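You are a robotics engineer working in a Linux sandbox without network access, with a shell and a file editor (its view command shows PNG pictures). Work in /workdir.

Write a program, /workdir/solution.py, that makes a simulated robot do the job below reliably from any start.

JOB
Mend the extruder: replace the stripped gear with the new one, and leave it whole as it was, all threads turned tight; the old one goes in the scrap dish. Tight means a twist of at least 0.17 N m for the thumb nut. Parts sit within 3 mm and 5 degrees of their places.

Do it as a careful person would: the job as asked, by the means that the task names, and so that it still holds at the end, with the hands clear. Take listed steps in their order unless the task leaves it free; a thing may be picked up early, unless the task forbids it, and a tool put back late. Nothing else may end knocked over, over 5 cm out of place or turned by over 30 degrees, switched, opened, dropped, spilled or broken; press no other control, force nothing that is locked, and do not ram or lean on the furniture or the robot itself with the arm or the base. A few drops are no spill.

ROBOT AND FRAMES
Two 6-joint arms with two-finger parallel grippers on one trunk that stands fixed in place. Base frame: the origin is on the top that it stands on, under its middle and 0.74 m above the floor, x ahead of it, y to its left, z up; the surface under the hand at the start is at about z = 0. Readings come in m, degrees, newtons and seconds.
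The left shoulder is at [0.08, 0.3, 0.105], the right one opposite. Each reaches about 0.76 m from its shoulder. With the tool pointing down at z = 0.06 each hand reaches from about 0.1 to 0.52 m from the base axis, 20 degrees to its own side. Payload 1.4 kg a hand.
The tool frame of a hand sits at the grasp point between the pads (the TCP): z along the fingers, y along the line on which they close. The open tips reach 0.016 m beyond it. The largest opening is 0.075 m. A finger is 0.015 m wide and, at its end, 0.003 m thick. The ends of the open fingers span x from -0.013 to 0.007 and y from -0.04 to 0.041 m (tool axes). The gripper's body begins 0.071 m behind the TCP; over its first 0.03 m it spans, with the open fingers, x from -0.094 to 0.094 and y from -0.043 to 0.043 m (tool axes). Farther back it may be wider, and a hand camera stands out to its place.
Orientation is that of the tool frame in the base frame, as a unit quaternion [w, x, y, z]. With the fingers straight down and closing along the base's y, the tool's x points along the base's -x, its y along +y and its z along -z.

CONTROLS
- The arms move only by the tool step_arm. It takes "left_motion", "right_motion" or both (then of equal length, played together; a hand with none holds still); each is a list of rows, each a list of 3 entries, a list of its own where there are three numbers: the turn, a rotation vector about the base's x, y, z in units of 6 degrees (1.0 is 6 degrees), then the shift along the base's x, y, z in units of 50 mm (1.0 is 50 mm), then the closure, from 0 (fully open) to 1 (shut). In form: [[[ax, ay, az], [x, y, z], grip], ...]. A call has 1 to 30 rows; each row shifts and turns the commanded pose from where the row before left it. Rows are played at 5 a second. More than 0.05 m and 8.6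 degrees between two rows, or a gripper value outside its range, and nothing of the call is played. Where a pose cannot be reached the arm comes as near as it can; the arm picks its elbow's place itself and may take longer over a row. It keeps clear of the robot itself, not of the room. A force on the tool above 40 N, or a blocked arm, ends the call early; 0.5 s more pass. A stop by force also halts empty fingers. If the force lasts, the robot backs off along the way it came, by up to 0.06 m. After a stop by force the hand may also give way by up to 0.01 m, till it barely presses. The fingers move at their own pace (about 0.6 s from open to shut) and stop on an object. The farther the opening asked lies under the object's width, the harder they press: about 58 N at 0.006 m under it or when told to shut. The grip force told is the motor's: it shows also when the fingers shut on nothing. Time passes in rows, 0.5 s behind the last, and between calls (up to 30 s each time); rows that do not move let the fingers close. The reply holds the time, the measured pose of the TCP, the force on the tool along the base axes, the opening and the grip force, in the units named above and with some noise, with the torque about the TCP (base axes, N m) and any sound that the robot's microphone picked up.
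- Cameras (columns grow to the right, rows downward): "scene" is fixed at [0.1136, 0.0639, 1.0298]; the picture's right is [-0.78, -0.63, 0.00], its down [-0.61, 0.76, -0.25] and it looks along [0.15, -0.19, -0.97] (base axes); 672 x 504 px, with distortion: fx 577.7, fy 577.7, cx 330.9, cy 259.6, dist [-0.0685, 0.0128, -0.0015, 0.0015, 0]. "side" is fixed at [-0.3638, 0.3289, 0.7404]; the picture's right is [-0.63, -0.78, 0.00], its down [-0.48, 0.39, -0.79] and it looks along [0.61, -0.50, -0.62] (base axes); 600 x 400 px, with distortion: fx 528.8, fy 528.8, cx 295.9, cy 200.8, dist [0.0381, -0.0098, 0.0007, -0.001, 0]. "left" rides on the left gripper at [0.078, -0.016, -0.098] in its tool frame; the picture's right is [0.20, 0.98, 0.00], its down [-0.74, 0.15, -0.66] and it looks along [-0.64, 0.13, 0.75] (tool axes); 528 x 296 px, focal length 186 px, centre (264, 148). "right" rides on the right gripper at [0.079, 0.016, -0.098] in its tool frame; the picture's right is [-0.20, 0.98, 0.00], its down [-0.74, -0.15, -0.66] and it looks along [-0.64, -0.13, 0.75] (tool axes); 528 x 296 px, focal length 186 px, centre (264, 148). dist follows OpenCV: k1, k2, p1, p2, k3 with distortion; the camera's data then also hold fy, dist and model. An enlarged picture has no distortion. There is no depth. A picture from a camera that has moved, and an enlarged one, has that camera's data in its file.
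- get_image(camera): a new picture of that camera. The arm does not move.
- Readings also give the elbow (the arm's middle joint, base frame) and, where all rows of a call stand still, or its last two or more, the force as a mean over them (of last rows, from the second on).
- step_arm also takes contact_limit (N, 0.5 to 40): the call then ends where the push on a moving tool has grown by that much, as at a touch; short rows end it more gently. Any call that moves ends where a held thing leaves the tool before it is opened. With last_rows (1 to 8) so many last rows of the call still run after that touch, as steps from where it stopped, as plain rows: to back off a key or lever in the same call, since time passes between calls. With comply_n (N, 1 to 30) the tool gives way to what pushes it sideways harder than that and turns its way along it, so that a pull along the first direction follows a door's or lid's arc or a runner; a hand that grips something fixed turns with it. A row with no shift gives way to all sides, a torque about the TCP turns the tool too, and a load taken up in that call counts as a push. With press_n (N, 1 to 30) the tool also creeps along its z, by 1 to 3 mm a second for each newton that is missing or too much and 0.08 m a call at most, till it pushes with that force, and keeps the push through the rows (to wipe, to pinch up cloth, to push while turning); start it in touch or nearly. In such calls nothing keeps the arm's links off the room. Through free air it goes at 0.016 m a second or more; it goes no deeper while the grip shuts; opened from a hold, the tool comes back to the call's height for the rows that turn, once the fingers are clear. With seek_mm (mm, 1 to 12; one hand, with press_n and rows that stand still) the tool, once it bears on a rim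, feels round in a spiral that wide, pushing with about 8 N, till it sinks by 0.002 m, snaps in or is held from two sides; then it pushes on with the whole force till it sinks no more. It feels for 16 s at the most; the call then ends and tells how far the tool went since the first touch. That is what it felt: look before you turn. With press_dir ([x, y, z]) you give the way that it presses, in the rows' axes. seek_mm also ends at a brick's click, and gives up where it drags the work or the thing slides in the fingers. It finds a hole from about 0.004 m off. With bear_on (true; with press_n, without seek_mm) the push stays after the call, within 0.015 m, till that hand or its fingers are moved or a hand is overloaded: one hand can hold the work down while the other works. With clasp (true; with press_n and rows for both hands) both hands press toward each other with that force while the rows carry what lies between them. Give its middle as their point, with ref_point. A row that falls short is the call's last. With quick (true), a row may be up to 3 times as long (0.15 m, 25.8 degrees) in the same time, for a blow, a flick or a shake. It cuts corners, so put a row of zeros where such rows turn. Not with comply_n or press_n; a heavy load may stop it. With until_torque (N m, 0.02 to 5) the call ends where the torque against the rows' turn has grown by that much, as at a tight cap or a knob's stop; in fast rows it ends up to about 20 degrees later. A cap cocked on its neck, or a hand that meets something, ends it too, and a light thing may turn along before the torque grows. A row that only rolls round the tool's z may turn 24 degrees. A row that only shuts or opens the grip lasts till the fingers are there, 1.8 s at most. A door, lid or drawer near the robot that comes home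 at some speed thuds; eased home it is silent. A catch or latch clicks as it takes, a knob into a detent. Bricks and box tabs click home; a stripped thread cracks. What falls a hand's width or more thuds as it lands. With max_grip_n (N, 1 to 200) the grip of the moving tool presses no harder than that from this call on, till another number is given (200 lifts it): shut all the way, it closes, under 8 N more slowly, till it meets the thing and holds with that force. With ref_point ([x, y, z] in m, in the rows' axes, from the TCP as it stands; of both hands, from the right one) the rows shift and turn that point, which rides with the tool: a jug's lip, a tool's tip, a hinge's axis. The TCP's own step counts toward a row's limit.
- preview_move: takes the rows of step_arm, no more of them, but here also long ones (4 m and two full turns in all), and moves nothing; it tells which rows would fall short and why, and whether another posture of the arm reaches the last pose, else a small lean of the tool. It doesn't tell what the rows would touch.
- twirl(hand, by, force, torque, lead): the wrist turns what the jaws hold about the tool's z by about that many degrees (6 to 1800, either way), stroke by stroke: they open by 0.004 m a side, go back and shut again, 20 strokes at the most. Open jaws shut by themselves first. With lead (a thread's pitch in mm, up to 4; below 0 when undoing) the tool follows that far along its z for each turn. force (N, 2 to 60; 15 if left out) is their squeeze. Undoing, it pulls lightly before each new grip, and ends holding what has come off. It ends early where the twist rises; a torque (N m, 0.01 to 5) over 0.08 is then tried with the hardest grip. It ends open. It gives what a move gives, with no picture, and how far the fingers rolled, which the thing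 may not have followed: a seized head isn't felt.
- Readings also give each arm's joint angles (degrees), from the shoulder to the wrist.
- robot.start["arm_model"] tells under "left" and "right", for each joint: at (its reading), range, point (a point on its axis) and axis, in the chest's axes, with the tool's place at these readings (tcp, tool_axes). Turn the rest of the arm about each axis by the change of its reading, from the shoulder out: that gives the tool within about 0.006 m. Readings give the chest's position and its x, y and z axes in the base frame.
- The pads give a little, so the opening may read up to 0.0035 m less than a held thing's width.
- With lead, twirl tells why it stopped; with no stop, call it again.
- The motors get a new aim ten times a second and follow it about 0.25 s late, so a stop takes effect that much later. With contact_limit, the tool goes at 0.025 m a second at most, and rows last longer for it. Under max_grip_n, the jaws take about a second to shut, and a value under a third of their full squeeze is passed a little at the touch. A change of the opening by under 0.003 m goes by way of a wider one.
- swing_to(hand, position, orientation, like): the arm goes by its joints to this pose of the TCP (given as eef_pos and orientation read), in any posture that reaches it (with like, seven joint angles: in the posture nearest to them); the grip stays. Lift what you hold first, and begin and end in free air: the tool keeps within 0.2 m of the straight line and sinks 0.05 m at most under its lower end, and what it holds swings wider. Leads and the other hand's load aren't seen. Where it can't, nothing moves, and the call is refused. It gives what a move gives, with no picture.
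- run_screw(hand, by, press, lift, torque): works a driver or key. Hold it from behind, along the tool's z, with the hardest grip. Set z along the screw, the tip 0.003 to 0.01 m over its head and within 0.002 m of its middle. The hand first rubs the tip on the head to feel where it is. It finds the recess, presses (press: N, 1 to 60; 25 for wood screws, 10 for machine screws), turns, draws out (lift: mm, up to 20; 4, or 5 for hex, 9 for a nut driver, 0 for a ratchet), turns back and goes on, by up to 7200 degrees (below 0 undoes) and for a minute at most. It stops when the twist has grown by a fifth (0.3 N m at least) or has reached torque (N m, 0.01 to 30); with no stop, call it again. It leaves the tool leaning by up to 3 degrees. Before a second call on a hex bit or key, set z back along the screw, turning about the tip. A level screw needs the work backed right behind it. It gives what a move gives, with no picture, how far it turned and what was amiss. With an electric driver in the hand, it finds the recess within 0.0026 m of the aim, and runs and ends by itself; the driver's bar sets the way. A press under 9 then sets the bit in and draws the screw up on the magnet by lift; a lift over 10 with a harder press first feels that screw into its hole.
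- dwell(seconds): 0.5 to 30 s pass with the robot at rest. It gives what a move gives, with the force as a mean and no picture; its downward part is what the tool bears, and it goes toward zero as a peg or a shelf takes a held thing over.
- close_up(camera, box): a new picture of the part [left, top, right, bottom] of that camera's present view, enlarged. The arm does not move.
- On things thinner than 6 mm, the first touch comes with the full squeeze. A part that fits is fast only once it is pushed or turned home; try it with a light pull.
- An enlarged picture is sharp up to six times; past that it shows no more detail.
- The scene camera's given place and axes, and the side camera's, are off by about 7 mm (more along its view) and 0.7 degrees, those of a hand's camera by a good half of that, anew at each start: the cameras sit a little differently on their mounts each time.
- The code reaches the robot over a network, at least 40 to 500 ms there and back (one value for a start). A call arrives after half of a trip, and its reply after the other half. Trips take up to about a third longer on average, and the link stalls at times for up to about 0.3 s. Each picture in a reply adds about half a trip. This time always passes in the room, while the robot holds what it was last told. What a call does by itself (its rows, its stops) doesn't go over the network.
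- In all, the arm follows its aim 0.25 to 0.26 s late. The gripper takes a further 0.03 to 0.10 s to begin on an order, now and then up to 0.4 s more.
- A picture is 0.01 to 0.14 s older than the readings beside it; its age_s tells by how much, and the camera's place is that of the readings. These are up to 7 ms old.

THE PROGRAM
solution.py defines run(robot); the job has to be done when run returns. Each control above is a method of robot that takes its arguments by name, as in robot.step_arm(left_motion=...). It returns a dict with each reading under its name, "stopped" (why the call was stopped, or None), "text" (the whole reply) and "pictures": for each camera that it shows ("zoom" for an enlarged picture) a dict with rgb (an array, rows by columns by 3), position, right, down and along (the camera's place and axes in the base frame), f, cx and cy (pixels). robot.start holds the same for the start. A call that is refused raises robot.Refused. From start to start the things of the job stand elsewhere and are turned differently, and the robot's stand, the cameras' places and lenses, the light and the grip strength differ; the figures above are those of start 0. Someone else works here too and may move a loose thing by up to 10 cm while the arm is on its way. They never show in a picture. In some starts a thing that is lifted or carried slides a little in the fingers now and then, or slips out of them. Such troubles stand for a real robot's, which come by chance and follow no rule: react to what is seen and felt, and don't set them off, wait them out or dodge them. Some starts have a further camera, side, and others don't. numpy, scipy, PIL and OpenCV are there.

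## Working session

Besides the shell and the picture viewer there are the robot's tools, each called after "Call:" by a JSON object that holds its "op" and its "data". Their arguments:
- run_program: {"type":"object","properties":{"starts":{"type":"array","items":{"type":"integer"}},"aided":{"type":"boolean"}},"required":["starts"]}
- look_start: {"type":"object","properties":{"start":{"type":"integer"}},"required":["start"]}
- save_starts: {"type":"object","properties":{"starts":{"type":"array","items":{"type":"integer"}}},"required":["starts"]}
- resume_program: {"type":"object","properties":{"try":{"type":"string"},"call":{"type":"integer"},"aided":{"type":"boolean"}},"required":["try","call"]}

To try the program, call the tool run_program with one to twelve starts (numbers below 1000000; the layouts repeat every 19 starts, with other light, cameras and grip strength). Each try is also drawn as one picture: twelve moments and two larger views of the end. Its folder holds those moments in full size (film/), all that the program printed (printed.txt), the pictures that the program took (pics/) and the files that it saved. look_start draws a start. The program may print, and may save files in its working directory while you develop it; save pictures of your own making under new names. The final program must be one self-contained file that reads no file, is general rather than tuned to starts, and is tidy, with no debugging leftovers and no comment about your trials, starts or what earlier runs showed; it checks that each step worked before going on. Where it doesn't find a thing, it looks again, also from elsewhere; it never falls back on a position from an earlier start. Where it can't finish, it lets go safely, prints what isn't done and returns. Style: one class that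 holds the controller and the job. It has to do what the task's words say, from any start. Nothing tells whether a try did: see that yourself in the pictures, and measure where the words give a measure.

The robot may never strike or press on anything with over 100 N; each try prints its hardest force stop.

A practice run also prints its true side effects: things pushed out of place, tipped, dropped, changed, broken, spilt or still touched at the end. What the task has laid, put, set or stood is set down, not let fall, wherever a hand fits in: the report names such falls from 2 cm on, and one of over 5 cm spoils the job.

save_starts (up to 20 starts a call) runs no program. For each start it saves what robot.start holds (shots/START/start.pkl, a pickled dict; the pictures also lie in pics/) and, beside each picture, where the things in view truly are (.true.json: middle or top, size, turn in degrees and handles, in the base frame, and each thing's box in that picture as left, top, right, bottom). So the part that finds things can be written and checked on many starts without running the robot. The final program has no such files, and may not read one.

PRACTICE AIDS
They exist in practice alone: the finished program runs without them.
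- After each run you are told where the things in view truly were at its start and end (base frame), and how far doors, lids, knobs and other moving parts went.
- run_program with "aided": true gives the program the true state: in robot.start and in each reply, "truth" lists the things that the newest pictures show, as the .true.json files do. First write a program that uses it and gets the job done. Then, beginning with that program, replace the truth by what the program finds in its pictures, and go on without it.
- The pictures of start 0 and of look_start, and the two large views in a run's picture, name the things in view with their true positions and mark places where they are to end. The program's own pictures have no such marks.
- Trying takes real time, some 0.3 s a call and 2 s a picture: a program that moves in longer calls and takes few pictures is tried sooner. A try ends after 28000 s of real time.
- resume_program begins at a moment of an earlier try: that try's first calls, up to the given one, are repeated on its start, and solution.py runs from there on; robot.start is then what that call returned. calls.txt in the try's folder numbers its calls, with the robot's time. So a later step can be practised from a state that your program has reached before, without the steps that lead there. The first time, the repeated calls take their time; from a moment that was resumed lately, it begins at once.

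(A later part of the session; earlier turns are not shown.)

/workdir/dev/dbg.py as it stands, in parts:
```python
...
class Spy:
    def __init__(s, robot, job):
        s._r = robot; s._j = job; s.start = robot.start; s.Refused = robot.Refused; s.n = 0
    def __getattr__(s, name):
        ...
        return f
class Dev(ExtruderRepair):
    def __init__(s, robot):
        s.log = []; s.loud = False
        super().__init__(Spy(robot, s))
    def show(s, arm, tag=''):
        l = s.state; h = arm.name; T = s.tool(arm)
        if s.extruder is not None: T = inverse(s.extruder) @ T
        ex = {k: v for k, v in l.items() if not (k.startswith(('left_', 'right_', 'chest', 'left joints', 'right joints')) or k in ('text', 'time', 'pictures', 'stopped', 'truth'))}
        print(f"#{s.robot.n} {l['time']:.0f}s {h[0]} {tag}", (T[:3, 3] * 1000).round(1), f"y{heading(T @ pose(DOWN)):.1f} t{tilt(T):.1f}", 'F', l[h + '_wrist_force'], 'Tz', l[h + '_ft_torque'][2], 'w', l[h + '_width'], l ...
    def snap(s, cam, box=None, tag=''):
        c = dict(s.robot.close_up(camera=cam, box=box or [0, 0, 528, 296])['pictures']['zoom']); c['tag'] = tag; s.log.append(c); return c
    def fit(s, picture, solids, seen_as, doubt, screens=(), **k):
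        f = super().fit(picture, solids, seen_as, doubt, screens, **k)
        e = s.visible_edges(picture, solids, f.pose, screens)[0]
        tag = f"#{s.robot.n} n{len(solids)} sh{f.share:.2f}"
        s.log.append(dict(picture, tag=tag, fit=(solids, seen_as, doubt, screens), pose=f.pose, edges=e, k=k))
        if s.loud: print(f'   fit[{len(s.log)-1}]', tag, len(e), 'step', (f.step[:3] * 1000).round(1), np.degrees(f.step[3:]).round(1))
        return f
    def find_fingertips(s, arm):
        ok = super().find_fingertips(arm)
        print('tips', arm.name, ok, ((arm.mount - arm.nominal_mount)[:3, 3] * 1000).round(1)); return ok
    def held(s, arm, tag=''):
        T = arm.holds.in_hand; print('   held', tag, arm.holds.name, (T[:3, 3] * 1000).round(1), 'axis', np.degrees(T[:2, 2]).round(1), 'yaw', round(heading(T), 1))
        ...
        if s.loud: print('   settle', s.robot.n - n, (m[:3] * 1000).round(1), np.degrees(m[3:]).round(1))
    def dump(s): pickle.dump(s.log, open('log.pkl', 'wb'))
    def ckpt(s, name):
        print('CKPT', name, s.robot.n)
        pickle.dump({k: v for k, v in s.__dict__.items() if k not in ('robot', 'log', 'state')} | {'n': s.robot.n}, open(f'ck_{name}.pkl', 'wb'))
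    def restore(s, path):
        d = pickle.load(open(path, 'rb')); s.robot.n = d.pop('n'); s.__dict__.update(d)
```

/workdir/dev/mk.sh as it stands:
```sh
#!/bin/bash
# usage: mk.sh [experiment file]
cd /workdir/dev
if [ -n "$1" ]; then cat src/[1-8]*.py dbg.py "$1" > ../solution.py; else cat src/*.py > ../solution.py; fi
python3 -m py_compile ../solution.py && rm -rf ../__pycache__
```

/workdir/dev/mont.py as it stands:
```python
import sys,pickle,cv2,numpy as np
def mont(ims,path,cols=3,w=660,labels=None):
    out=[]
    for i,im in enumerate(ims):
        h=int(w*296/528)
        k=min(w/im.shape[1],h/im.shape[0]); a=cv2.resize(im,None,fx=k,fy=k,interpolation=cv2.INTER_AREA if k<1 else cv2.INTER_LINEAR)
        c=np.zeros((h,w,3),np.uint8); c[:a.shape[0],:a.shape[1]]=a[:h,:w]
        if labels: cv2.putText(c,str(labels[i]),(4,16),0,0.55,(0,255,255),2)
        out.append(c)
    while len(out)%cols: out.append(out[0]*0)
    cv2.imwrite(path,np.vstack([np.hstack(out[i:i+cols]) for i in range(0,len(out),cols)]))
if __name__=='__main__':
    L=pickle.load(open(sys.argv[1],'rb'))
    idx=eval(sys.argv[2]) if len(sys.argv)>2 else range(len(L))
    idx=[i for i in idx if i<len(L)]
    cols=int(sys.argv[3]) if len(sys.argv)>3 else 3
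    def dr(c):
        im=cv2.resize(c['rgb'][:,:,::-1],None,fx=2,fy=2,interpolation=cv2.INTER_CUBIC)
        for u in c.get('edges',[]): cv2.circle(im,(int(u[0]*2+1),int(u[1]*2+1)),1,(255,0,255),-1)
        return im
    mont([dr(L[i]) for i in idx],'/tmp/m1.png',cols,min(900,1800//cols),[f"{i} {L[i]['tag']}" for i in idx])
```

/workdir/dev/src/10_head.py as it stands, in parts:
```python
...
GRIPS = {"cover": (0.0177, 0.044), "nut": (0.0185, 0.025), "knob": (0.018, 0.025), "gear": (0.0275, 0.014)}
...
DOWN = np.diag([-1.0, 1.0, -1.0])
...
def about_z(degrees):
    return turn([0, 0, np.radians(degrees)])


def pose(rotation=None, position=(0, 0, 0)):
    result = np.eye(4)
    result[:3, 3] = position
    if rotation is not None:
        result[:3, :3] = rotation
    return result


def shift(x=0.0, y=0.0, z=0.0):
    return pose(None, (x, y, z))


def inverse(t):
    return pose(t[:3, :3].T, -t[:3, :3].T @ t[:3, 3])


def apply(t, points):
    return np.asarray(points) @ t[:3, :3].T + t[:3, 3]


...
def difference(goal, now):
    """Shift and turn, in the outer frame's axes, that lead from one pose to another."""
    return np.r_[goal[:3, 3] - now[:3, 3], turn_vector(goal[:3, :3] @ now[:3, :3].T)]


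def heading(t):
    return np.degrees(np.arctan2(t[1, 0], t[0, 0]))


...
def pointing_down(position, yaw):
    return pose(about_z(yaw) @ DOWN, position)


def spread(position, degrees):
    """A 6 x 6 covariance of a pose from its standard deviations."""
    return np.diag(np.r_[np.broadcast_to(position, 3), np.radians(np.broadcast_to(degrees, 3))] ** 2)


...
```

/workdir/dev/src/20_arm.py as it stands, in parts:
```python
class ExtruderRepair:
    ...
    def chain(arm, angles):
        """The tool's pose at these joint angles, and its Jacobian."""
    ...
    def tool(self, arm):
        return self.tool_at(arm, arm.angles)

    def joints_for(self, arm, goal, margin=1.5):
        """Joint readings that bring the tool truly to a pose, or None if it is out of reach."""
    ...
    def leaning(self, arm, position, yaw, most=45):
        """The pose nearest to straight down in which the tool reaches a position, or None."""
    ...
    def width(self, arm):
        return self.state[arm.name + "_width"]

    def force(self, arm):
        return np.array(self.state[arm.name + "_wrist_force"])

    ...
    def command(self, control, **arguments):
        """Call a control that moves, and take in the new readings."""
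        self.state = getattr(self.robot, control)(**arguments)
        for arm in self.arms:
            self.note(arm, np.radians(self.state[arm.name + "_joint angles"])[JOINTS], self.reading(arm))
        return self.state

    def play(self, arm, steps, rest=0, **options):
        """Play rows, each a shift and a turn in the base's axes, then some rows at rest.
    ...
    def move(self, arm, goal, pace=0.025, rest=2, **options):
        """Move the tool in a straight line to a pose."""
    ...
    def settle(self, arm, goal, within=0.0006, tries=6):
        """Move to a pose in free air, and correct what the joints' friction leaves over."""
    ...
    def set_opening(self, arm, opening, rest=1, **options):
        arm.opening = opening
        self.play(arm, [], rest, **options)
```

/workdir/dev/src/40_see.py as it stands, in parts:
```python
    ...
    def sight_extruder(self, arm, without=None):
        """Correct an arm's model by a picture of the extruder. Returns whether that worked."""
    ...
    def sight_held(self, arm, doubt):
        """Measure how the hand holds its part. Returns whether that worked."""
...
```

View /workdir/start0/pics/000_scene.png

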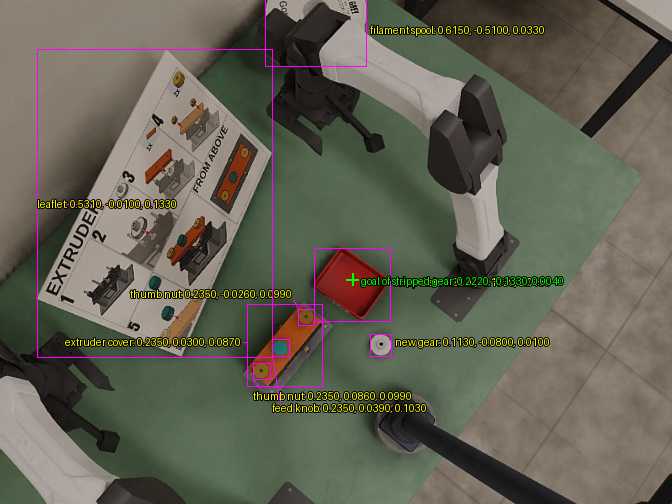

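View /workdir/runs/008_start0/film.png

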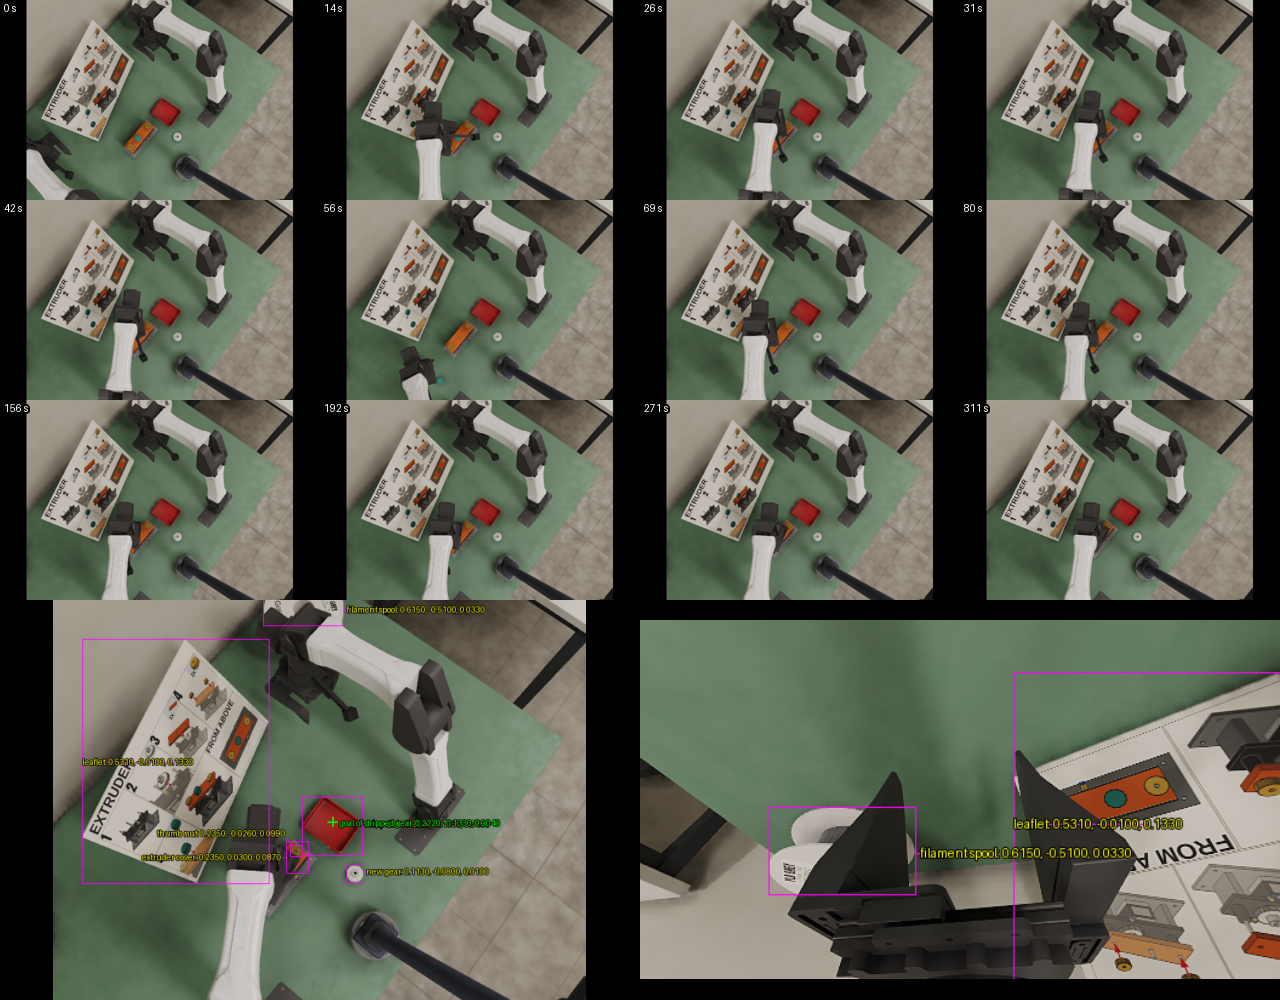

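```bash
cd /workdir/runs/008_start0; ls pics | head -60; cat pics/$(ls pics | grep json | head -1) | head -c 600; cat ../../shots/0/pics/000_scene.true.json | head -c 3000
```

```text
000_left.json
000_left.png
000_right.json
000_right.png
000_scene.json
000_scene.png
000_side.json
000_side.png
002_zoom.json
002_zoom.png
005_zoom.json
005_zoom.png
007_zoom.json
007_zoom.png
010_zoom.json
010_zoom.png
020_zoom.json
020_zoom.png
026_zoom.json
026_zoom.png
028_zoom.json
028_zoom.png
030_zoom.json
030_zoom.png
031_zoom.json
031_zoom.png
044_zoom.json
044_zoom.png
045_zoom.json
045_zoom.png
060_zoom.json
060_zoom.png
066_zoom.json
066_zoom.png
072_zoom.json
072_zoom.png
077_zoom.json
077_zoom.png
080_zoom.json
080_zoom.png
083_zoom.json
083_zoom.png
086_zoom.json
086_zoom.png
089_zoom.json
089_zoom.png
092_zoom.json
092_zoom.png
095_zoom.json
095_zoom.png
{"position": [0.321, 0.2801, 0.2269], "right": [-0.2097, 0.9777, -0.0118], "down": [0.7317, 0.1649, 0.6614], "along": [0.6486, 0.1301, -0.75], "f": 186.5, "cx": 264.0, "cy": 148.0, "age_s": 0.047}{"time_s": 0.0, "things": [{"name": "new gear", "centre": [0.113, -0.08, 0.01], "size": [0.036, 0.036, 0.02], "yaw": -165.0, "tilt": 0, "foot_top_z": [0.0, 0.02], "box": [370, 334, 391, 356]}, {"name": "extruder cover", "centre": [0.235, 0.03, 0.087], "size": [0.136, 0.044, 0.01], "yaw": -90.0, "tilt": 0, "foot_top_z": [0.082, 0.092], "box": [247, 304, 322, 386]}, {"name": "thumb nut", "centre": [0.235, 0.086, 0.099], "size": [0.025, 0.025, 0.014], "yaw": -90.0, "tilt": 0, "foot_top_z": [0.092, 0.106], "box": [253, 363, 270, 379]}, {"name": "thumb nut", "centre": [0.235, -0.026, 0.099], "size": [0.025, 0.025, 0.014], "yaw": -90.0, "tilt": 0, "foot_top_z": [0.092, 0.106], "box": [298, 309, 314, 325]}, {"name": "feed knob", "centre":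 [0.235, 0.039, 0.103], "size": [0.025, 0.025, 0.018], "yaw": -90.0, "tilt": 0, "foot_top_z": [0.094, 0.112], "box": [272, 339, 289, 356]}, {"name": "stripped gear", "centre": [0.235, 0.015, 0.069], "size": [0.036, 0.036, 0.02], "yaw": -90.0, "tilt": 0, "foot_top_z": [0.059, 0.079]}, {"name": "scrap", "top": [0.222, -0.133, 0.004], "size": [0.104, 0.084], "yaw": -176.0}, {"name": "scrap dish", "centre": [0.222, -0.133, 0.013], "size": [0.11, 0.09, 0.025], "yaw": -176.0, "tilt": 0, "foot_top_z": [0.0, 0.025], "box": [314, 248, 390, 321]}, {"name": "leaflet", "centre": [0.531, -0.01, 0.133], "size": [0.42, 0.193, 0.265], "yaw": -72.0, "tilt": 0, "foot_top_z": [0.0, 0.265], "box": [37, 49, 272, 357]}, {"name": "filament spool", "centre": [0.615, -0.51, 0.033], "size": [0.2, 0.2, 0.066], "yaw": 144.0, "tilt": 0, "foot_top_z": [0.0, 0.066], "box": [265, -6, 366, 66]}, {"name": "stock carton", "centre": [0.615, 0.55, 0.055], "size": [0.19, 0.14, 0.11], "yaw": -95.0, "tilt": 0, "foot_top_z": [0.0, 0.11]}]}
```

```bash
cd /workdir/dev; python3 - <<'E'
s=open('dbg.py').read()
s=s.replace("fit=(solids, seen_as","fit=([tuple(x) for x in solids], seen_as")
open('dbg.py','w').write(s)
E
cat > e3.py <<'E'
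def run(robot):
    j=Dev(robot); j.loud=True
    try: go(j)
    finally: j.dump()
def go(j):
    j.restore('/workdir/runs/008_start0/ck_knob.pkl'); a=j.arms[0]
    j.command('dwell',seconds=0.5); j.show(a)
    j.move(a,j.leaning(a,[.22,.2,.15],-40)); j.show(a); print(j.state['text'][:300])
    j.snap('left')
    j.move(a,pointing_down([.22,.25,.03],-40)); j.show(a); print(j.state['text'])
    j.snap('left')
    for i in range(3):
        j.play(a,[np.r_[0,0,-.004,0,0,0]],rest=2); j.show(a,'down')
    print(j.state['text']); print(np.degrees(a.limits).T)
E
./mk.sh e3.py
```

```text
(no output)
```

Call:
{"op": "resume_program", "data": {"try": "008_start0", "call": 38}}

```text
start 0: the program crashed; ended at 47 s after 0 calls; force stops 0; side effects: ex knob is still touched; picture: runs/009_start0/film.png
truly, at the start (base frame, m): new gear middle [0.113, -0.08, 0.01], turned -165.0 degrees; extruder cover middle [0.235, 0.03, 0.087], turned -90.0 degrees; thumb nut middle [0.235, 0.086, 0.099], turned -90.0 degrees; thumb nut middle [0.235, -0.026, 0.099], turned -90.0 degrees; feed knob middle [0.235, 0.039, 0.103], turned -90.0 degrees; stripped gear middle [0.235, 0.015, 0.069], turned -90.0 degrees; scrap top [0.222, -0.133, 0.004], turned -176.0 degrees; scrap dish middle [0.222, -0.133, 0.013], turned -176.0 degrees; leaflet middle [0.531, -0.01, 0.133], turned -72.0 degrees; filament spool middle [0.615, -0.51, 0.033], turned 144.0 degrees; stock carton middle [0.615, 0.55, 0.055], turned -95.0 degrees
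truly, at the end (base frame, m): new gear middle [0.113, -0.08, 0.01], turned -165.0 degrees; extruder cover middle [0.235, 0.03, 0.087], turned -90.0 degrees; thumb nut middle [0.235, 0.086, 0.099], turned -90.0 degrees; thumb nut middle [0.235, -0.026, 0.099], turned -90.0 degrees; feed knob middle [0.237, 0.036, 0.132], turned -89.0 degrees; stripped gear middle [0.235, 0.015, 0.069], turned -90.0 degrees; scrap top [0.222, -0.133, 0.004], turned -176.0 degrees; scrap dish middle [0.222, -0.133, 0.013], turned -176.0 degrees; leaflet middle [0.531, -0.01, 0.133], turned -72.0 degrees; filament spool middle [0.615, -0.51, 0.033], turned 144.0 degrees
Traceback (most recent call last):
  File "solution.py", line 629, in run
    j=Dev(robot); j.loud=True
  File "solution.py", line 599, in __init__
    super().__init__(Spy(robot, s))
    ~~~~~~~~~~~~~~~~^^^^^^^^^^^^^^^
  File "solution.py", line 211, in __init__
    self.arms = [self.make_arm(name) for name in ("left", "right")]
                 ~~~~~~~~~~~~~^^^^^^
  File "solution.py", line 237, in make_arm
    arm.nominal_mount = inverse(self.reading(arm)) @ camera_pose(self.state["pictures"][name])
                                                                 ~~~~~~~~~~~~~~~~~~~~~~^^^^^^
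KeyError: 'left'
```

```bash
cd /workdir/dev; python3 - <<'E'
s=open('dbg.py').read()
s=s.replace("s.start = robot.start;","s.start = start or robot.start;").replace("def __init__(s, robot, job):","def __init__(s, robot, job, start=None):")
s=s.replace("""    def __init__(s, robot):
        s.log = []; s.loud = False
        super().__init__(Spy(robot, s))""","""    def __init__(s, robot, ck=None):
        s.log = []; s.loud = False
        d = pickle.load(open(ck, 'rb')) if ck else None
        start = (d.pop('start', None) or pickle.load(open('/workdir/shots/0/start.pkl', 'rb'))) if ck else None
        super().__init__(Spy(robot, s, start))
        if ck: s.robot.n = d.pop('n'); s.__dict__.update(d)""")
s=s.replace("""if k not in ('robot', 'log', 'state')} | {'n': s.robot.n}""","""if k not in ('robot', 'log', 'loud')} | {'n': s.robot.n, 'start': dict(s.robot.start)}""")
s=s[:s.index("    def restore")]
open('dbg.py','w').write(s)
s=open('e3.py').read()
s=s.replace("j=Dev(robot);","j=Dev(robot,'/workdir/runs/008_start0/ck_knob.pkl');").replace("j.restore('/workdir/runs/008_start0/ck_knob.pkl'); ","")
open('e3.py','w').write(s)
E
./mk.sh e3.py
```

```text
(no output)
```

Call:
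{"op": "resume_program", "data": {"try": "008_start0", "call": 38}}

```text
start 0: the program ran to its end; ended at 58 s after 8 calls; force stops 0; side effects: ex knob is still touched; picture: runs/010_start0/film.png
truly, at the start (base frame, m): new gear middle [0.113, -0.08, 0.01], turned -165.0 degrees; extruder cover middle [0.235, 0.03, 0.087], turned -90.0 degrees; thumb nut middle [0.235, 0.086, 0.099], turned -90.0 degrees; thumb nut middle [0.235, -0.026, 0.099], turned -90.0 degrees; feed knob middle [0.235, 0.039, 0.103], turned -90.0 degrees; stripped gear middle [0.235, 0.015, 0.069], turned -90.0 degrees; scrap top [0.222, -0.133, 0.004], turned -176.0 degrees; scrap dish middle [0.222, -0.133, 0.013], turned -176.0 degrees; leaflet middle [0.531, -0.01, 0.133], turned -72.0 degrees; filament spool middle [0.615, -0.51, 0.033], turned 144.0 degrees; stock carton middle [0.615, 0.55, 0.055], turned -95.0 degrees
truly, at the end (base frame, m): new gear middle [0.113, -0.08, 0.01], turned -165.0 degrees; extruder cover middle [0.235, 0.03, 0.087], turned -90.0 degrees; thumb nut middle [0.235, 0.086, 0.099], turned -90.0 degrees; thumb nut middle [0.235, -0.026, 0.099], turned -90.0 degrees; feed knob middle [0.218, 0.249, 0.01], turned -89.0 degrees; stripped gear middle [0.235, 0.015, 0.069], turned -90.0 degrees; scrap top [0.222, -0.133, 0.004], turned -176.0 degrees; scrap dish middle [0.222, -0.133, 0.013], turned -176.0 degrees; leaflet middle [0.531, -0.01, 0.133], turned -72.0 degrees; filament spool middle [0.615, -0.51, 0.033], turned 144.0 degrees
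] y50.8 t0.2 F [0.3, -0.8, 0.4] Tz 0.0 w 0.0238 58.0  
time: 51.0
left_eef_pos: [0.217, 0.1981, 0.1524]
left_orientation: [0.011, 0.309, 0.951, -0.006]
left_wrist_force: [0.3, -0.8, 0.4]
left_mean force: [1.13, -0.77, 0.88]
left_ft_torque: [0.03, -0.01, 0.0]
left_width: 0.0238
left_finger_force: 58.0
left_joint angles: [33.2, -9.9, 0.0, 107.1, 81.3, 89.
#30 54s l  [-220.7  -16.6   31.6] y49.9 t0.8 F [-1.2, -0.2, 1.1] Tz 0.02 w 0.0238 58.2  
time: 53.7
left_eef_pos: [0.2174, 0.2481, 0.033]
left_orientation: [0.005, 0.317, 0.949, -0.004]
left_wrist_force: [-1.2, -0.2, 1.1]
left_mean force: [-0.29, -0.03, 0.64]
left_ft_torque: [-0.01, 0.04, 0.02]
left_width: 0.0238
left_finger_force: 58.2
left_joint angles: [21.9, -11.0, 0.0, 135.8, 54.6, 89.6, -15.0]
left_elbow: [0.0321, 0.311, 0.3639]
right_eef_pos: [0.3992, -0.2964, 0.1304]
right_orientation: [0.003, 0.003, 1.0, 0.004]
right_wrist_force: [1.3, 0.4, -0.4]
right_mean force: [-0.23, 0.26, -0.05]
right_ft_torque: [0.02, 0.04, 0.02]
right_width: 0.075
right_finger_force: 0.1
right_joint angles: [0.3, 24.9, 0.0, 72.9, 81.9, 89.5, 0.7]
right_elbow: [0.1911, -0.299, 0.345]
left joints allow a turn about the tool's z of: [110.0, -150.0]
chest position: [0.0001, 0.0, 0.1053]
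chest axes: [[1.0, 0.0, 0.0], [0.0, 1.0, 0.0], [0.0, 0.0, 1.0]]
#32 55s l down [-220.3  -16.7   27.4] y49.9 t0.7 F [0.2, -0.4, 0.8] Tz 0.0 w 0.0238 58.3  
#33 56s l down [-220.2  -16.1   23.2] y49.9 t0.7 F [0.0, -0.2, 0.6] Tz 0.04 w 0.0238 58.1  
#34 58s l down [-220.4  -16.9   18.7] y49.9 t0.8 F [0.2, -0.6, 1.2] Tz 0.03 w 0.0238 58.0  
time: 57.5
left_eef_pos: [0.2172, 0.2477, 0.0201]
left_orientation: [0.005, 0.316, 0.949, -0.003]
left_wrist_force: [0.2, -0.6, 1.2]
left_mean force: [-0.3, -0.21, 0.64]
left_ft_torque: [0.02, 0.01, 0.03]
left_width: 0.0238
left_finger_force: 58.0
left_joint angles: [22.0, -9.7, 0.0, 137.9, 51.2, 89.6, -15.0]
left_elbow: [0.0372, 0.309, 0.365]
right_eef_pos: [0.3992, -0.2964, 0.1304]
right_orientation: [0.003, 0.003, 1.0, 0.004]
right_wrist_force: [0.1, -0.2, -0.5]
right_mean force: [0.01, 0.2, 0.02]
right_ft_torque: [-0.02, -0.03, 0.02]
right_width: 0.075
right_finger_force: 0.0
right_joint angles: [0.3, 24.9, 0.0, 72.9, 81.9, 89.5, 0.7]
right_elbow: [0.1911, -0.299, 0.345]
left joints allow a turn about the tool's z of: [110.0, 0.0]
chest position: [0.0001, 0.0, 0.1053]
chest axes: [[1.0, 0.0, 0.0], [0.0, 1.0, 0.0], [0.0, 0.0, 1.0]]
[[-148.  -88.    2.  -88.    2. -118.]
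 [ 173.  118.  175.   88.  178.  118.]]
```

```bash
cd /workdir/runs/008_start0; python3 -c "
import cv2,numpy as np
a=cv2.imread('film/05_56s.png');b=cv2.imread('pics/060_zoom.png');print(a.shape,b.shape)
a=cv2.resize(a[a.shape[0]//2:,:a.shape[1]//2],(800,600));b=cv2.resize(b,(800,448))
c=np.zeros((600,1600,3),np.uint8);c[:,:800]=a;c[:448,800:]=b;cv2.imwrite('/tmp/m1.png',c)"
```

```text
(400, 640, 3) (296, 528, 3)
```

View /tmp/m1.png

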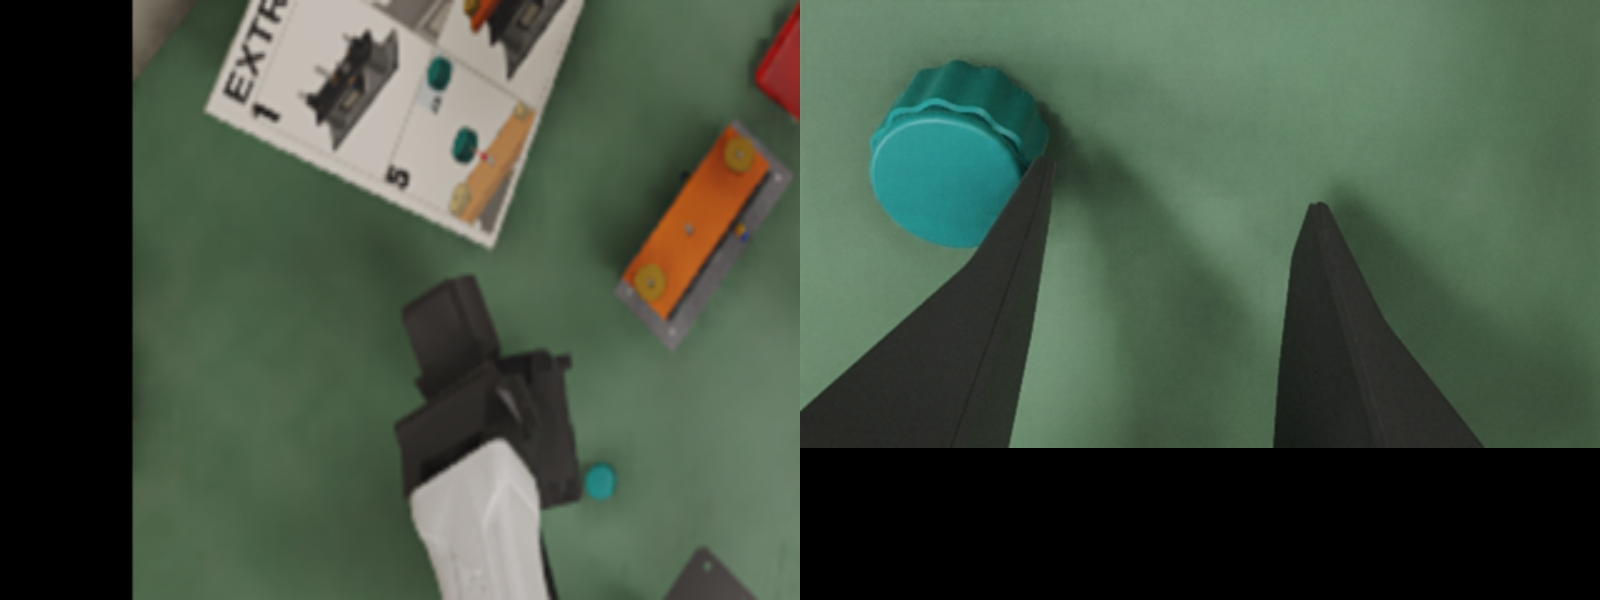

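```bash
cd /workdir/runs; for d in 006_start0 006_start4 008_start0; do echo $d; stat -c '%w %y %n' $d/solution.py $d/printed.txt $d/film.png $d/calls.txt; tail -1 $d/calls.txt; ls -l --time-style=full-iso $d/pics | sed -n '2p;$p'; done; nproc; free -g
```

```text
006_start0
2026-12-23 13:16:46.922542085 +0000 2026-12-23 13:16:46.925017654 +0000 006_start0/solution.py
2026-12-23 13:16:47.451787355 +0000 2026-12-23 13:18:18.234537984 +0000 006_start0/printed.txt
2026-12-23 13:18:27.382537573 +0000 1970-01-01 00:00:00.000000000 +0000 006_start0/film.png
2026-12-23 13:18:27.386537573 +0000 1970-01-01 00:00:00.000000000 +0000 006_start0/calls.txt
94 83.2 s step_arm
-rw-r--r-- 1 agent agent    196 1970-01-01 00:00:00.000000000 +0000 000_left.json
-rw-r--r-- 1 agent agent 326811 1970-01-01 00:00:00.000000000 +0000 000_side.png
006_start4
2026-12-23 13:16:44.954542173 +0000 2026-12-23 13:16:44.958560093 +0000 006_start4/solution.py
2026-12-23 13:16:45.484547920 +0000 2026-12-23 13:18:18.030537993 +0000 006_start4/printed.txt
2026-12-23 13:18:27.094537586 +0000 1970-01-01 00:00:00.000000000 +0000 006_start4/film.png
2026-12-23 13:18:27.098537586 +0000 1970-01-01 00:00:00.000000000 +0000 006_start4/calls.txt
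94 87.2 s step_arm
-rw-r--r-- 1 agent agent    199 1970-01-01 00:00:00.000000000 +0000 000_left.json
-rw-r--r-- 1 agent agent 376305 1970-01-01 00:00:00.000000000 +0000 000_side.png
008_start0
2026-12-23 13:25:02.394519834 +0000 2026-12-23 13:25:02.397283700 +0000 008_start0/solution.py
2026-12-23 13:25:02.907159365 +0000 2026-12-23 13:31:22.680113268 +0000 008_start0/printed.txt
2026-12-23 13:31:45.546501728 +0000 1970-01-01 00:00:00.000000000 +0000 008_start0/film.png
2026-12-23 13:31:45.550501728 +0000 1970-01-01 00:00:00.000000000 +0000 008_start0/calls.txt
76 311.2 s close_up
-rw-r--r-- 1 agent agent    196 1970-01-01 00:00:00.000000000 +0000 000_left.json
-rw-r--r-- 1 agent agent 186564 1970-01-01 00:00:00.000000000 +0000 095_zoom.png
2
               total        used        free      shared  buff/cache   available
Mem:               3           0           3           0           0           3
Swap:              0           0           0
```

```bash
cd /workdir/dev; python3 - <<'E'
s=open('dbg.py').read()
s=s.replace("def dump(s): pickle.dump(s.log, open('log.pkl', 'wb'))","def dump(s): pickle.dump(list(s.log), open('log.pkl', 'wb'))")
s=s.replace("class Dev(","""class Log(list):
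    def append(s, c):
        c = dict(c); c['jpg'] = cv2.imencode('.jpg', c.pop('rgb'), [1, 95])[1]; list.append(s, c)
class Dev(""").replace("s.log = [];","s.log = Log();")
open('dbg.py','w').write(s)
s=open('mont.py').read()
s=s.replace("if __name__=='__main__':\n    L=pickle.load(open(sys.argv[1],'rb'))","""def load(p):
    L=pickle.load(open(p,'rb'))
    for c in L:
        if 'jpg' in c: c['rgb']=cv2.imdecode(c['jpg'],1)
    return L
if __name__=='__main__':
    L=load(sys.argv[1])""")
open('mont.py','w').write(s)
E
cat > e3.py <<'E'
def run(robot):
    j=Dev(robot,'/workdir/runs/008_start0/ck_nut.pkl'); j.loud=True
    try: go(j)
    finally: j.dump()
def go(j):
    a=j.arms[0]; j.command('dwell',seconds=0.5); j.show(a)
    p=j.parts['first thumb nut']; E=j.extruder
    c=apply(E@p.seat,[0,0,.0185])
    print([y for y in range(-180,181,10) if j.joints_for(a,pointing_down(c,y),3) is not None])
    def rows(q0,yaws,c,opening):
        P=[j.chain(a,q0)[0]]+[j.chain(a,j.joints_for(a,pointing_down(c,y)))[0] for y in yaws]
        g=1-opening/.075
        return [[(np.degrees(d[3:])/6).tolist(),(d[:3]/.05).tolist(),g] for d in (difference(y,x) for x,y in zip(P,P[1:]))]
    a.opening=.034
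    y0,y1=-130,20
    j.move(a,pointing_down(c,y0)); j.show(a,'start')
    for k in range(12):
        n=11
        s=np.linspace(0,1,n+1)[1:]; s=.6*s+.4*s*s*(3-2*s)
        z=[[0,0,0],[0,0,0]]
        j.command('step_arm',left_motion=[z+[1-.02/.075]]+rows(a.angles,y0+(y1-y0)*s,c,.02),quick=True); j.show(a,'turned')
        c=c+[0,0,.0008*150/360]
        j.command('step_arm',left_motion=[z+[1-.034/.075]]+rows(a.angles,y1+(y0-y1)*s,c,.034),quick=True); j.show(a,'back')
        if k%4==3: j.snap('left',[198,90,330,164],'stroke')
    j.move(a,pointing_down(c,-40)); j.ckpt('five')
    for i in range(10):
        r=j.command('twirl',hand='left',by=-360,force=30,lead=-0.8); j.show(a,'twirl'); j.snap('left',[198,90,330,164],'twirl')
        if j.width(a)<.03: print(r['text']); break
        c=c+[0,0,.0008]; a.opening=.036; j.move(a,pointing_down(c,-40))
    j.ckpt('off')
E
./mk.sh e3.py
```

```text
(no output)
```

Call:
{"op": "resume_program", "data": {"try": "008_start0", "call": 64}}

```text
start 0: the program crashed; ended at 96 s after 6 calls; force stops 0; side effects: none; picture: runs/011_start0/film.png
truly, at the start (base frame, m): new gear middle [0.113, -0.08, 0.01], turned -165.0 degrees; extruder cover middle [0.235, 0.03, 0.087], turned -90.0 degrees; thumb nut middle [0.235, 0.086, 0.099], turned -90.0 degrees; thumb nut middle [0.235, -0.026, 0.099], turned -90.0 degrees; feed knob middle [0.235, 0.039, 0.103], turned -90.0 degrees; stripped gear middle [0.235, 0.015, 0.069], turned -90.0 degrees; scrap top [0.222, -0.133, 0.004], turned -176.0 degrees; scrap dish middle [0.222, -0.133, 0.013], turned -176.0 degrees; leaflet middle [0.531, -0.01, 0.133], turned -72.0 degrees; filament spool middle [0.615, -0.51, 0.033], turned 144.0 degrees;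 stock carton middle [0.615, 0.55, 0.055], turned -95.0 degrees
truly, at the end (base frame, m): new gear middle [0.113, -0.08, 0.01], turned -165.0 degrees; extruder cover middle [0.235, 0.03, 0.087], turned -90.0 degrees; thumb nut middle [0.235, 0.086, 0.099], turned -86.0 degrees; thumb nut middle [0.235, -0.026, 0.099], turned -90.0 degrees; feed knob middle [0.218, 0.25, 0.009], turned -89.0 degrees; stripped gear middle [0.235, 0.015, 0.069], turned -90.0 degrees; scrap top [0.222, -0.133, 0.004], turned -176.0 degrees; scrap dish middle [0.222, -0.133, 0.013], turned -176.0 degrees; leaflet middle [0.531, -0.01, 0.133], turned -72.0 degrees; filament spool middle [0.615, -0.51, 0.033], turned 144.0 degrees
#65 83s l  [-57.2   2.7 102.9] y48.9 t1.7 F [2.7, 0.8, 26.1] Tz -0.01 w 0.0395 0.1  
[-170, -160, -150, -140, -130, -120, -110, -100, -90, -80, -70, -60, -50, -40, -30, -20, -10, 0, 10, 20, 30, 40, 50, 60]
#66 87s l start [-40.9  -1.6 106.3] y-37.7 t6.3 F [-6.3, -5.7, 22.1] Tz 0.21 w 0.0336 0.4  
#67 90s l turned [-57.2  18.4 107.5] y106.1 t6.6 F [4.2, -2.2, 8.5] Tz -0.04 w 0.0194 0.2  
#68 94s l back [-79.8   0.6 112.6] y-35.0 t7.9 F [5.9, 3.9, 2.4] Tz 0.17 w 0.0346 0.9  
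#69 96s l turned [-71.9 -16.  110.6] y35.8 t2.9 F [-2.0, 2.3, -1.5] Tz 0.0 w 0.0196 0.1 stopped in row 9 (left hand): the held thing left the tool; the commanded pose is now the measured one {'stopped in row 9 (left hand)': 'the held thing left the tool; the commanded pose is now the measured one'}
Traceback (most recent call last):
  File "solution.py", line 634, in run
    try: go(j)
         ~~^^^
  File "solution.py", line 654, in go
    j.command('step_arm',left_motion=[z+[1-.034/.075]]+rows(a.angles,y1+(y0-y1)*s,c,.034),quick=True); j.show(a,'back')
    ~~~~~~~~~^^^^^^^^^^^^^^^^^^^^^^^^^^^^^^^^^^^^^^^^^^^^^^^^^^^^^^^^^^^^^^^^^^^^^^^^^^^^^^^^^^^^^^^^
  File "solution.py", line 318, in command
    self.state = getattr(self.robot, control)(**arguments)
                 ~~~~~~~~~~~~~~~~~~~~~~~~~~~~^^^^^^^^^^^^^
  File "solution.py", line 594, in f
    return getattr(s._r, name)(**k)
           ~~~~~~~~~~~~~~~~~~~^^^^^
Refused: row 2 steps farther than a row can; nothing moved
```

```bash
cd /workdir/dev; cat > e4.py <<'E'
def run(robot):
    j=Dev(robot); j.loud=False
    try: go(j,int(os.getcwd().split('start')[-1])//19)
    finally: j.dump()
B=[198,90,330,164]
def go(j,v):
    a=j.arms[0]
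    j.extruder=E=pose(about_z(-90),[.235,.03,0])
    j.move(a,pointing_down([0.25,0.25,0.15],-30))
    j.find_fingertips(a)
    for x,y,yaw in ((.245,.04,0),(.245,.02,-50),(.24,.06,30)):
        j.move(a,j.leaning(a,[x,y,.155],yaw)); j.sight_extruder(a); a.calibrated=True
    print(np.degrees(a.errors[:6]).round(2),(a.errors[6:11]*1000).round(1))
    def approach(p,yaw,extra=0.012):
        h,w=GRIPS[p.kind]; c=apply(E@p.seat,[0,0,h])
        a.opening=w+extra
        j.move(a,j.leaning(a,c+[0,0,.03],yaw)); j.settle(a,pointing_down(c+[0,0,.02],yaw),0.001); j.sight_extruder(a)
        j.settle(a,pointing_down(c,yaw)); j.sight_extruder(a); j.settle(a,pointing_down(c,yaw)); j.show(a,'at '+p.name)
        return c
    def rows(yaws,c,opening):
        P=[j.chain(a,a.angles)[0]]+[j.chain(a,j.joints_for(a,pointing_down(c,y)))[0] for y in yaws]
        g=1-opening/.075
        return [[(np.degrees(d[3:])/6).tolist(),(d[:3]/.05).tolist(),g] for d in (difference(y,x) for x,y in zip(P,P[1:]))]
    z=[[0,0,0],[0,0,0]]
    def strokes(c,count,y0,y1,n,loud=True):
        a.opening=.035; j.move(a,pointing_down(c,y0)); j.show(a,'start')
        s=np.linspace(0,1,n+1)[1:]; s=.6*s+.4*s*s*(3-2*s)
        for k in range(count):
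            j.command('step_arm',left_motion=[z+[1-.02/.075]]+rows(y0+(y1-y0)*s,c,.02),quick=True)
            if loud: j.show(a,'turned')
            c=c+[0,0,.0008*(y1-y0)/360]
            j.command('step_arm',left_motion=[z+[1-.035/.075]]+rows(y1+(y0-y1)*s,c,.035),quick=True)
            if loud: j.show(a,'back')
            if k%4==3: j.snap('left',B,'stroke')
        return c
    def off(p,c):
        for i in range(14):
            a.opening=.036; j.move(a,pointing_down(c,-40))
            r=j.command('twirl',hand='left',by=-360,force=30,lead=-0.8); j.show(a,'twirl'); j.snap('left',B,'twirl')
            if j.width(a)<.03: break
            c=c+[0,0,.0008]
        a.opening=0.015; p.mounted=False; a.holds=p; p.in_hand=pose(DOWN,[0,0,.0185])
        j.sight_held(a,spread(.003,3)); j.held(a); print('   foot', ((inverse(E)@j.tool(a)@p.in_hand)[:3,3]*1000).round(1))
    def up(d): j.settle(a,shift(0,0,d)@pointing_down(j.tool(a)[:3,3],heading(j.tool(a)@pose(DOWN))),.001); j.show(a,'up')
    def over(p,h,yaw):
        T=pointing_down([0,0,0],yaw); foot=(T@p.in_hand)[:3,3]
        return shift(*(apply(E@p.seat,[0,0,h])-foot))@T
    def park(p,xy,yaw):
        h=GRIPS[p.kind][0]
        j.move(a,j.leaning(a,[*xy,.15],yaw)); j.settle(a,pointing_down([*xy,h+.008],yaw),.002); j.show(a,'over table')
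        j.play(a,[],rest=8,press_n=2); j.show(a,'pressed')
        j.set_opening(a,GRIPS[p.kind][1]+.014); a.holds=None; j.show(a,'open'); j.snap('left',[176,80,352,179],'parked')
        j.move(a,j.leaning(a,[*xy,.15],yaw))
    def grip(p):
        j.set_opening(a,0,rest=2); p.mounted=False; a.holds=p; j.sight_extruder(a); p.in_hand=inverse(j.tool(a))@E@p.seat; j.show(a,'shut'); j.held(a)
    if v in (0,1):
        p=j.parts['first thumb nut']; c=approach(p,-40)
        if v==1: c=strokes(c,12,-130,20,11)
        off(p,c); up(.02); j.snap('left',B,'stud'); j.sight_held(a,spread(.002,2)); j.held(a); j.sight_extruder(a)
        j.settle(a,over(p,.016,-40)); j.sight_extruder(a); j.settle(a,over(p,.016,-40)); j.show(a,'over stud')
        j.ckpt('over')
        j.play(a,[],rest=8,press_n=2); j.show(a,'pressed'); j.snap('left',B,'pressed'); print('   foot', ((inverse(E)@j.tool(a)@p.in_hand)[:3,3]*1000).round(1))
        for i in range(6):
            r=j.command('twirl',hand='left',by=360 if i==0 else 1080,force=20,lead=0.8,torque=0.22); j.show(a,'twirl'); j.snap('left',B,'on')
            if i==0: print(r['text'][-300:])
            if r['stopped'] or abs(r['fingers rolled'])<300: print(r['text'][-500:]); break
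    if v==2:
        p=j.parts['feed knob']; c=approach(p,-40); grip(p)
        for turnby in (0,45,100):
            up(.025); j.snap('left',B,'shaft'); j.sight_held(a,spread(.002,2)); j.held(a); j.sight_extruder(a)
            j.settle(a,over(p,.016,-40-turnby)); j.sight_extruder(a); j.settle(a,over(p,.016,-40-turnby)); j.show(a,'over shaft')
            for i in range(11):
                j.play(a,[np.r_[0,0,-.002,0,0,0]],rest=2); j.show(a,'down')
                if j.force(a)[2]>22: break
            j.snap('left',B,'pushed')
        up(.025); park(p,(.28,.22),-30)
        j.move(a,j.leaning(a,[.235,.04,.14],-40)); j.set_opening(a,.075); j.snap('left',B,'shaft'); j.snap('left',[220,100,308,150],'shaft')
    if v in (3,4):
        p=j.parts['feed knob']; c=approach(p,-40); grip(p); up(.03); park(p,(.30,.25),-30)
        for name,xy in (('first thumb nut',(.24,.2)),('second thumb nut',(.30,.18))):
            p=j.parts[name]; c=approach(p,-40); c=strokes(c,12,-120,30,14 if v==3 else 9,name[0]=='f'); off(p,c); up(.025); park(p,xy,-30)
        p=j.parts['cover']
        j.move(a,j.leaning(a,[.235,.03,.14],-60)); j.set_opening(a,.075); j.snap('left',[176,80,352,179],'pins')
        c=approach(p,-90,.014); grip(p); j.ckpt('cover')
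        for i in range(12):
            j.play(a,[np.r_[0,0,.003,0,0,0]],rest=1); j.show(a,'pull')
        j.snap('left'); j.sight_held(a,spread(.002,2)); j.held(a); j.sight_extruder(a)
        park(p,(.36,.33),-60)
        a.opening=.075
        for yaw in (-90,-30,30):
            j.move(a,j.leaning(a,[.235,.025,.135],yaw)); j.sight_extruder(a); j.snap('left',[209,100,319,162],'inside')
        j.ckpt('open')
E
./mk.sh e4.py
```

```text
(no output)
```

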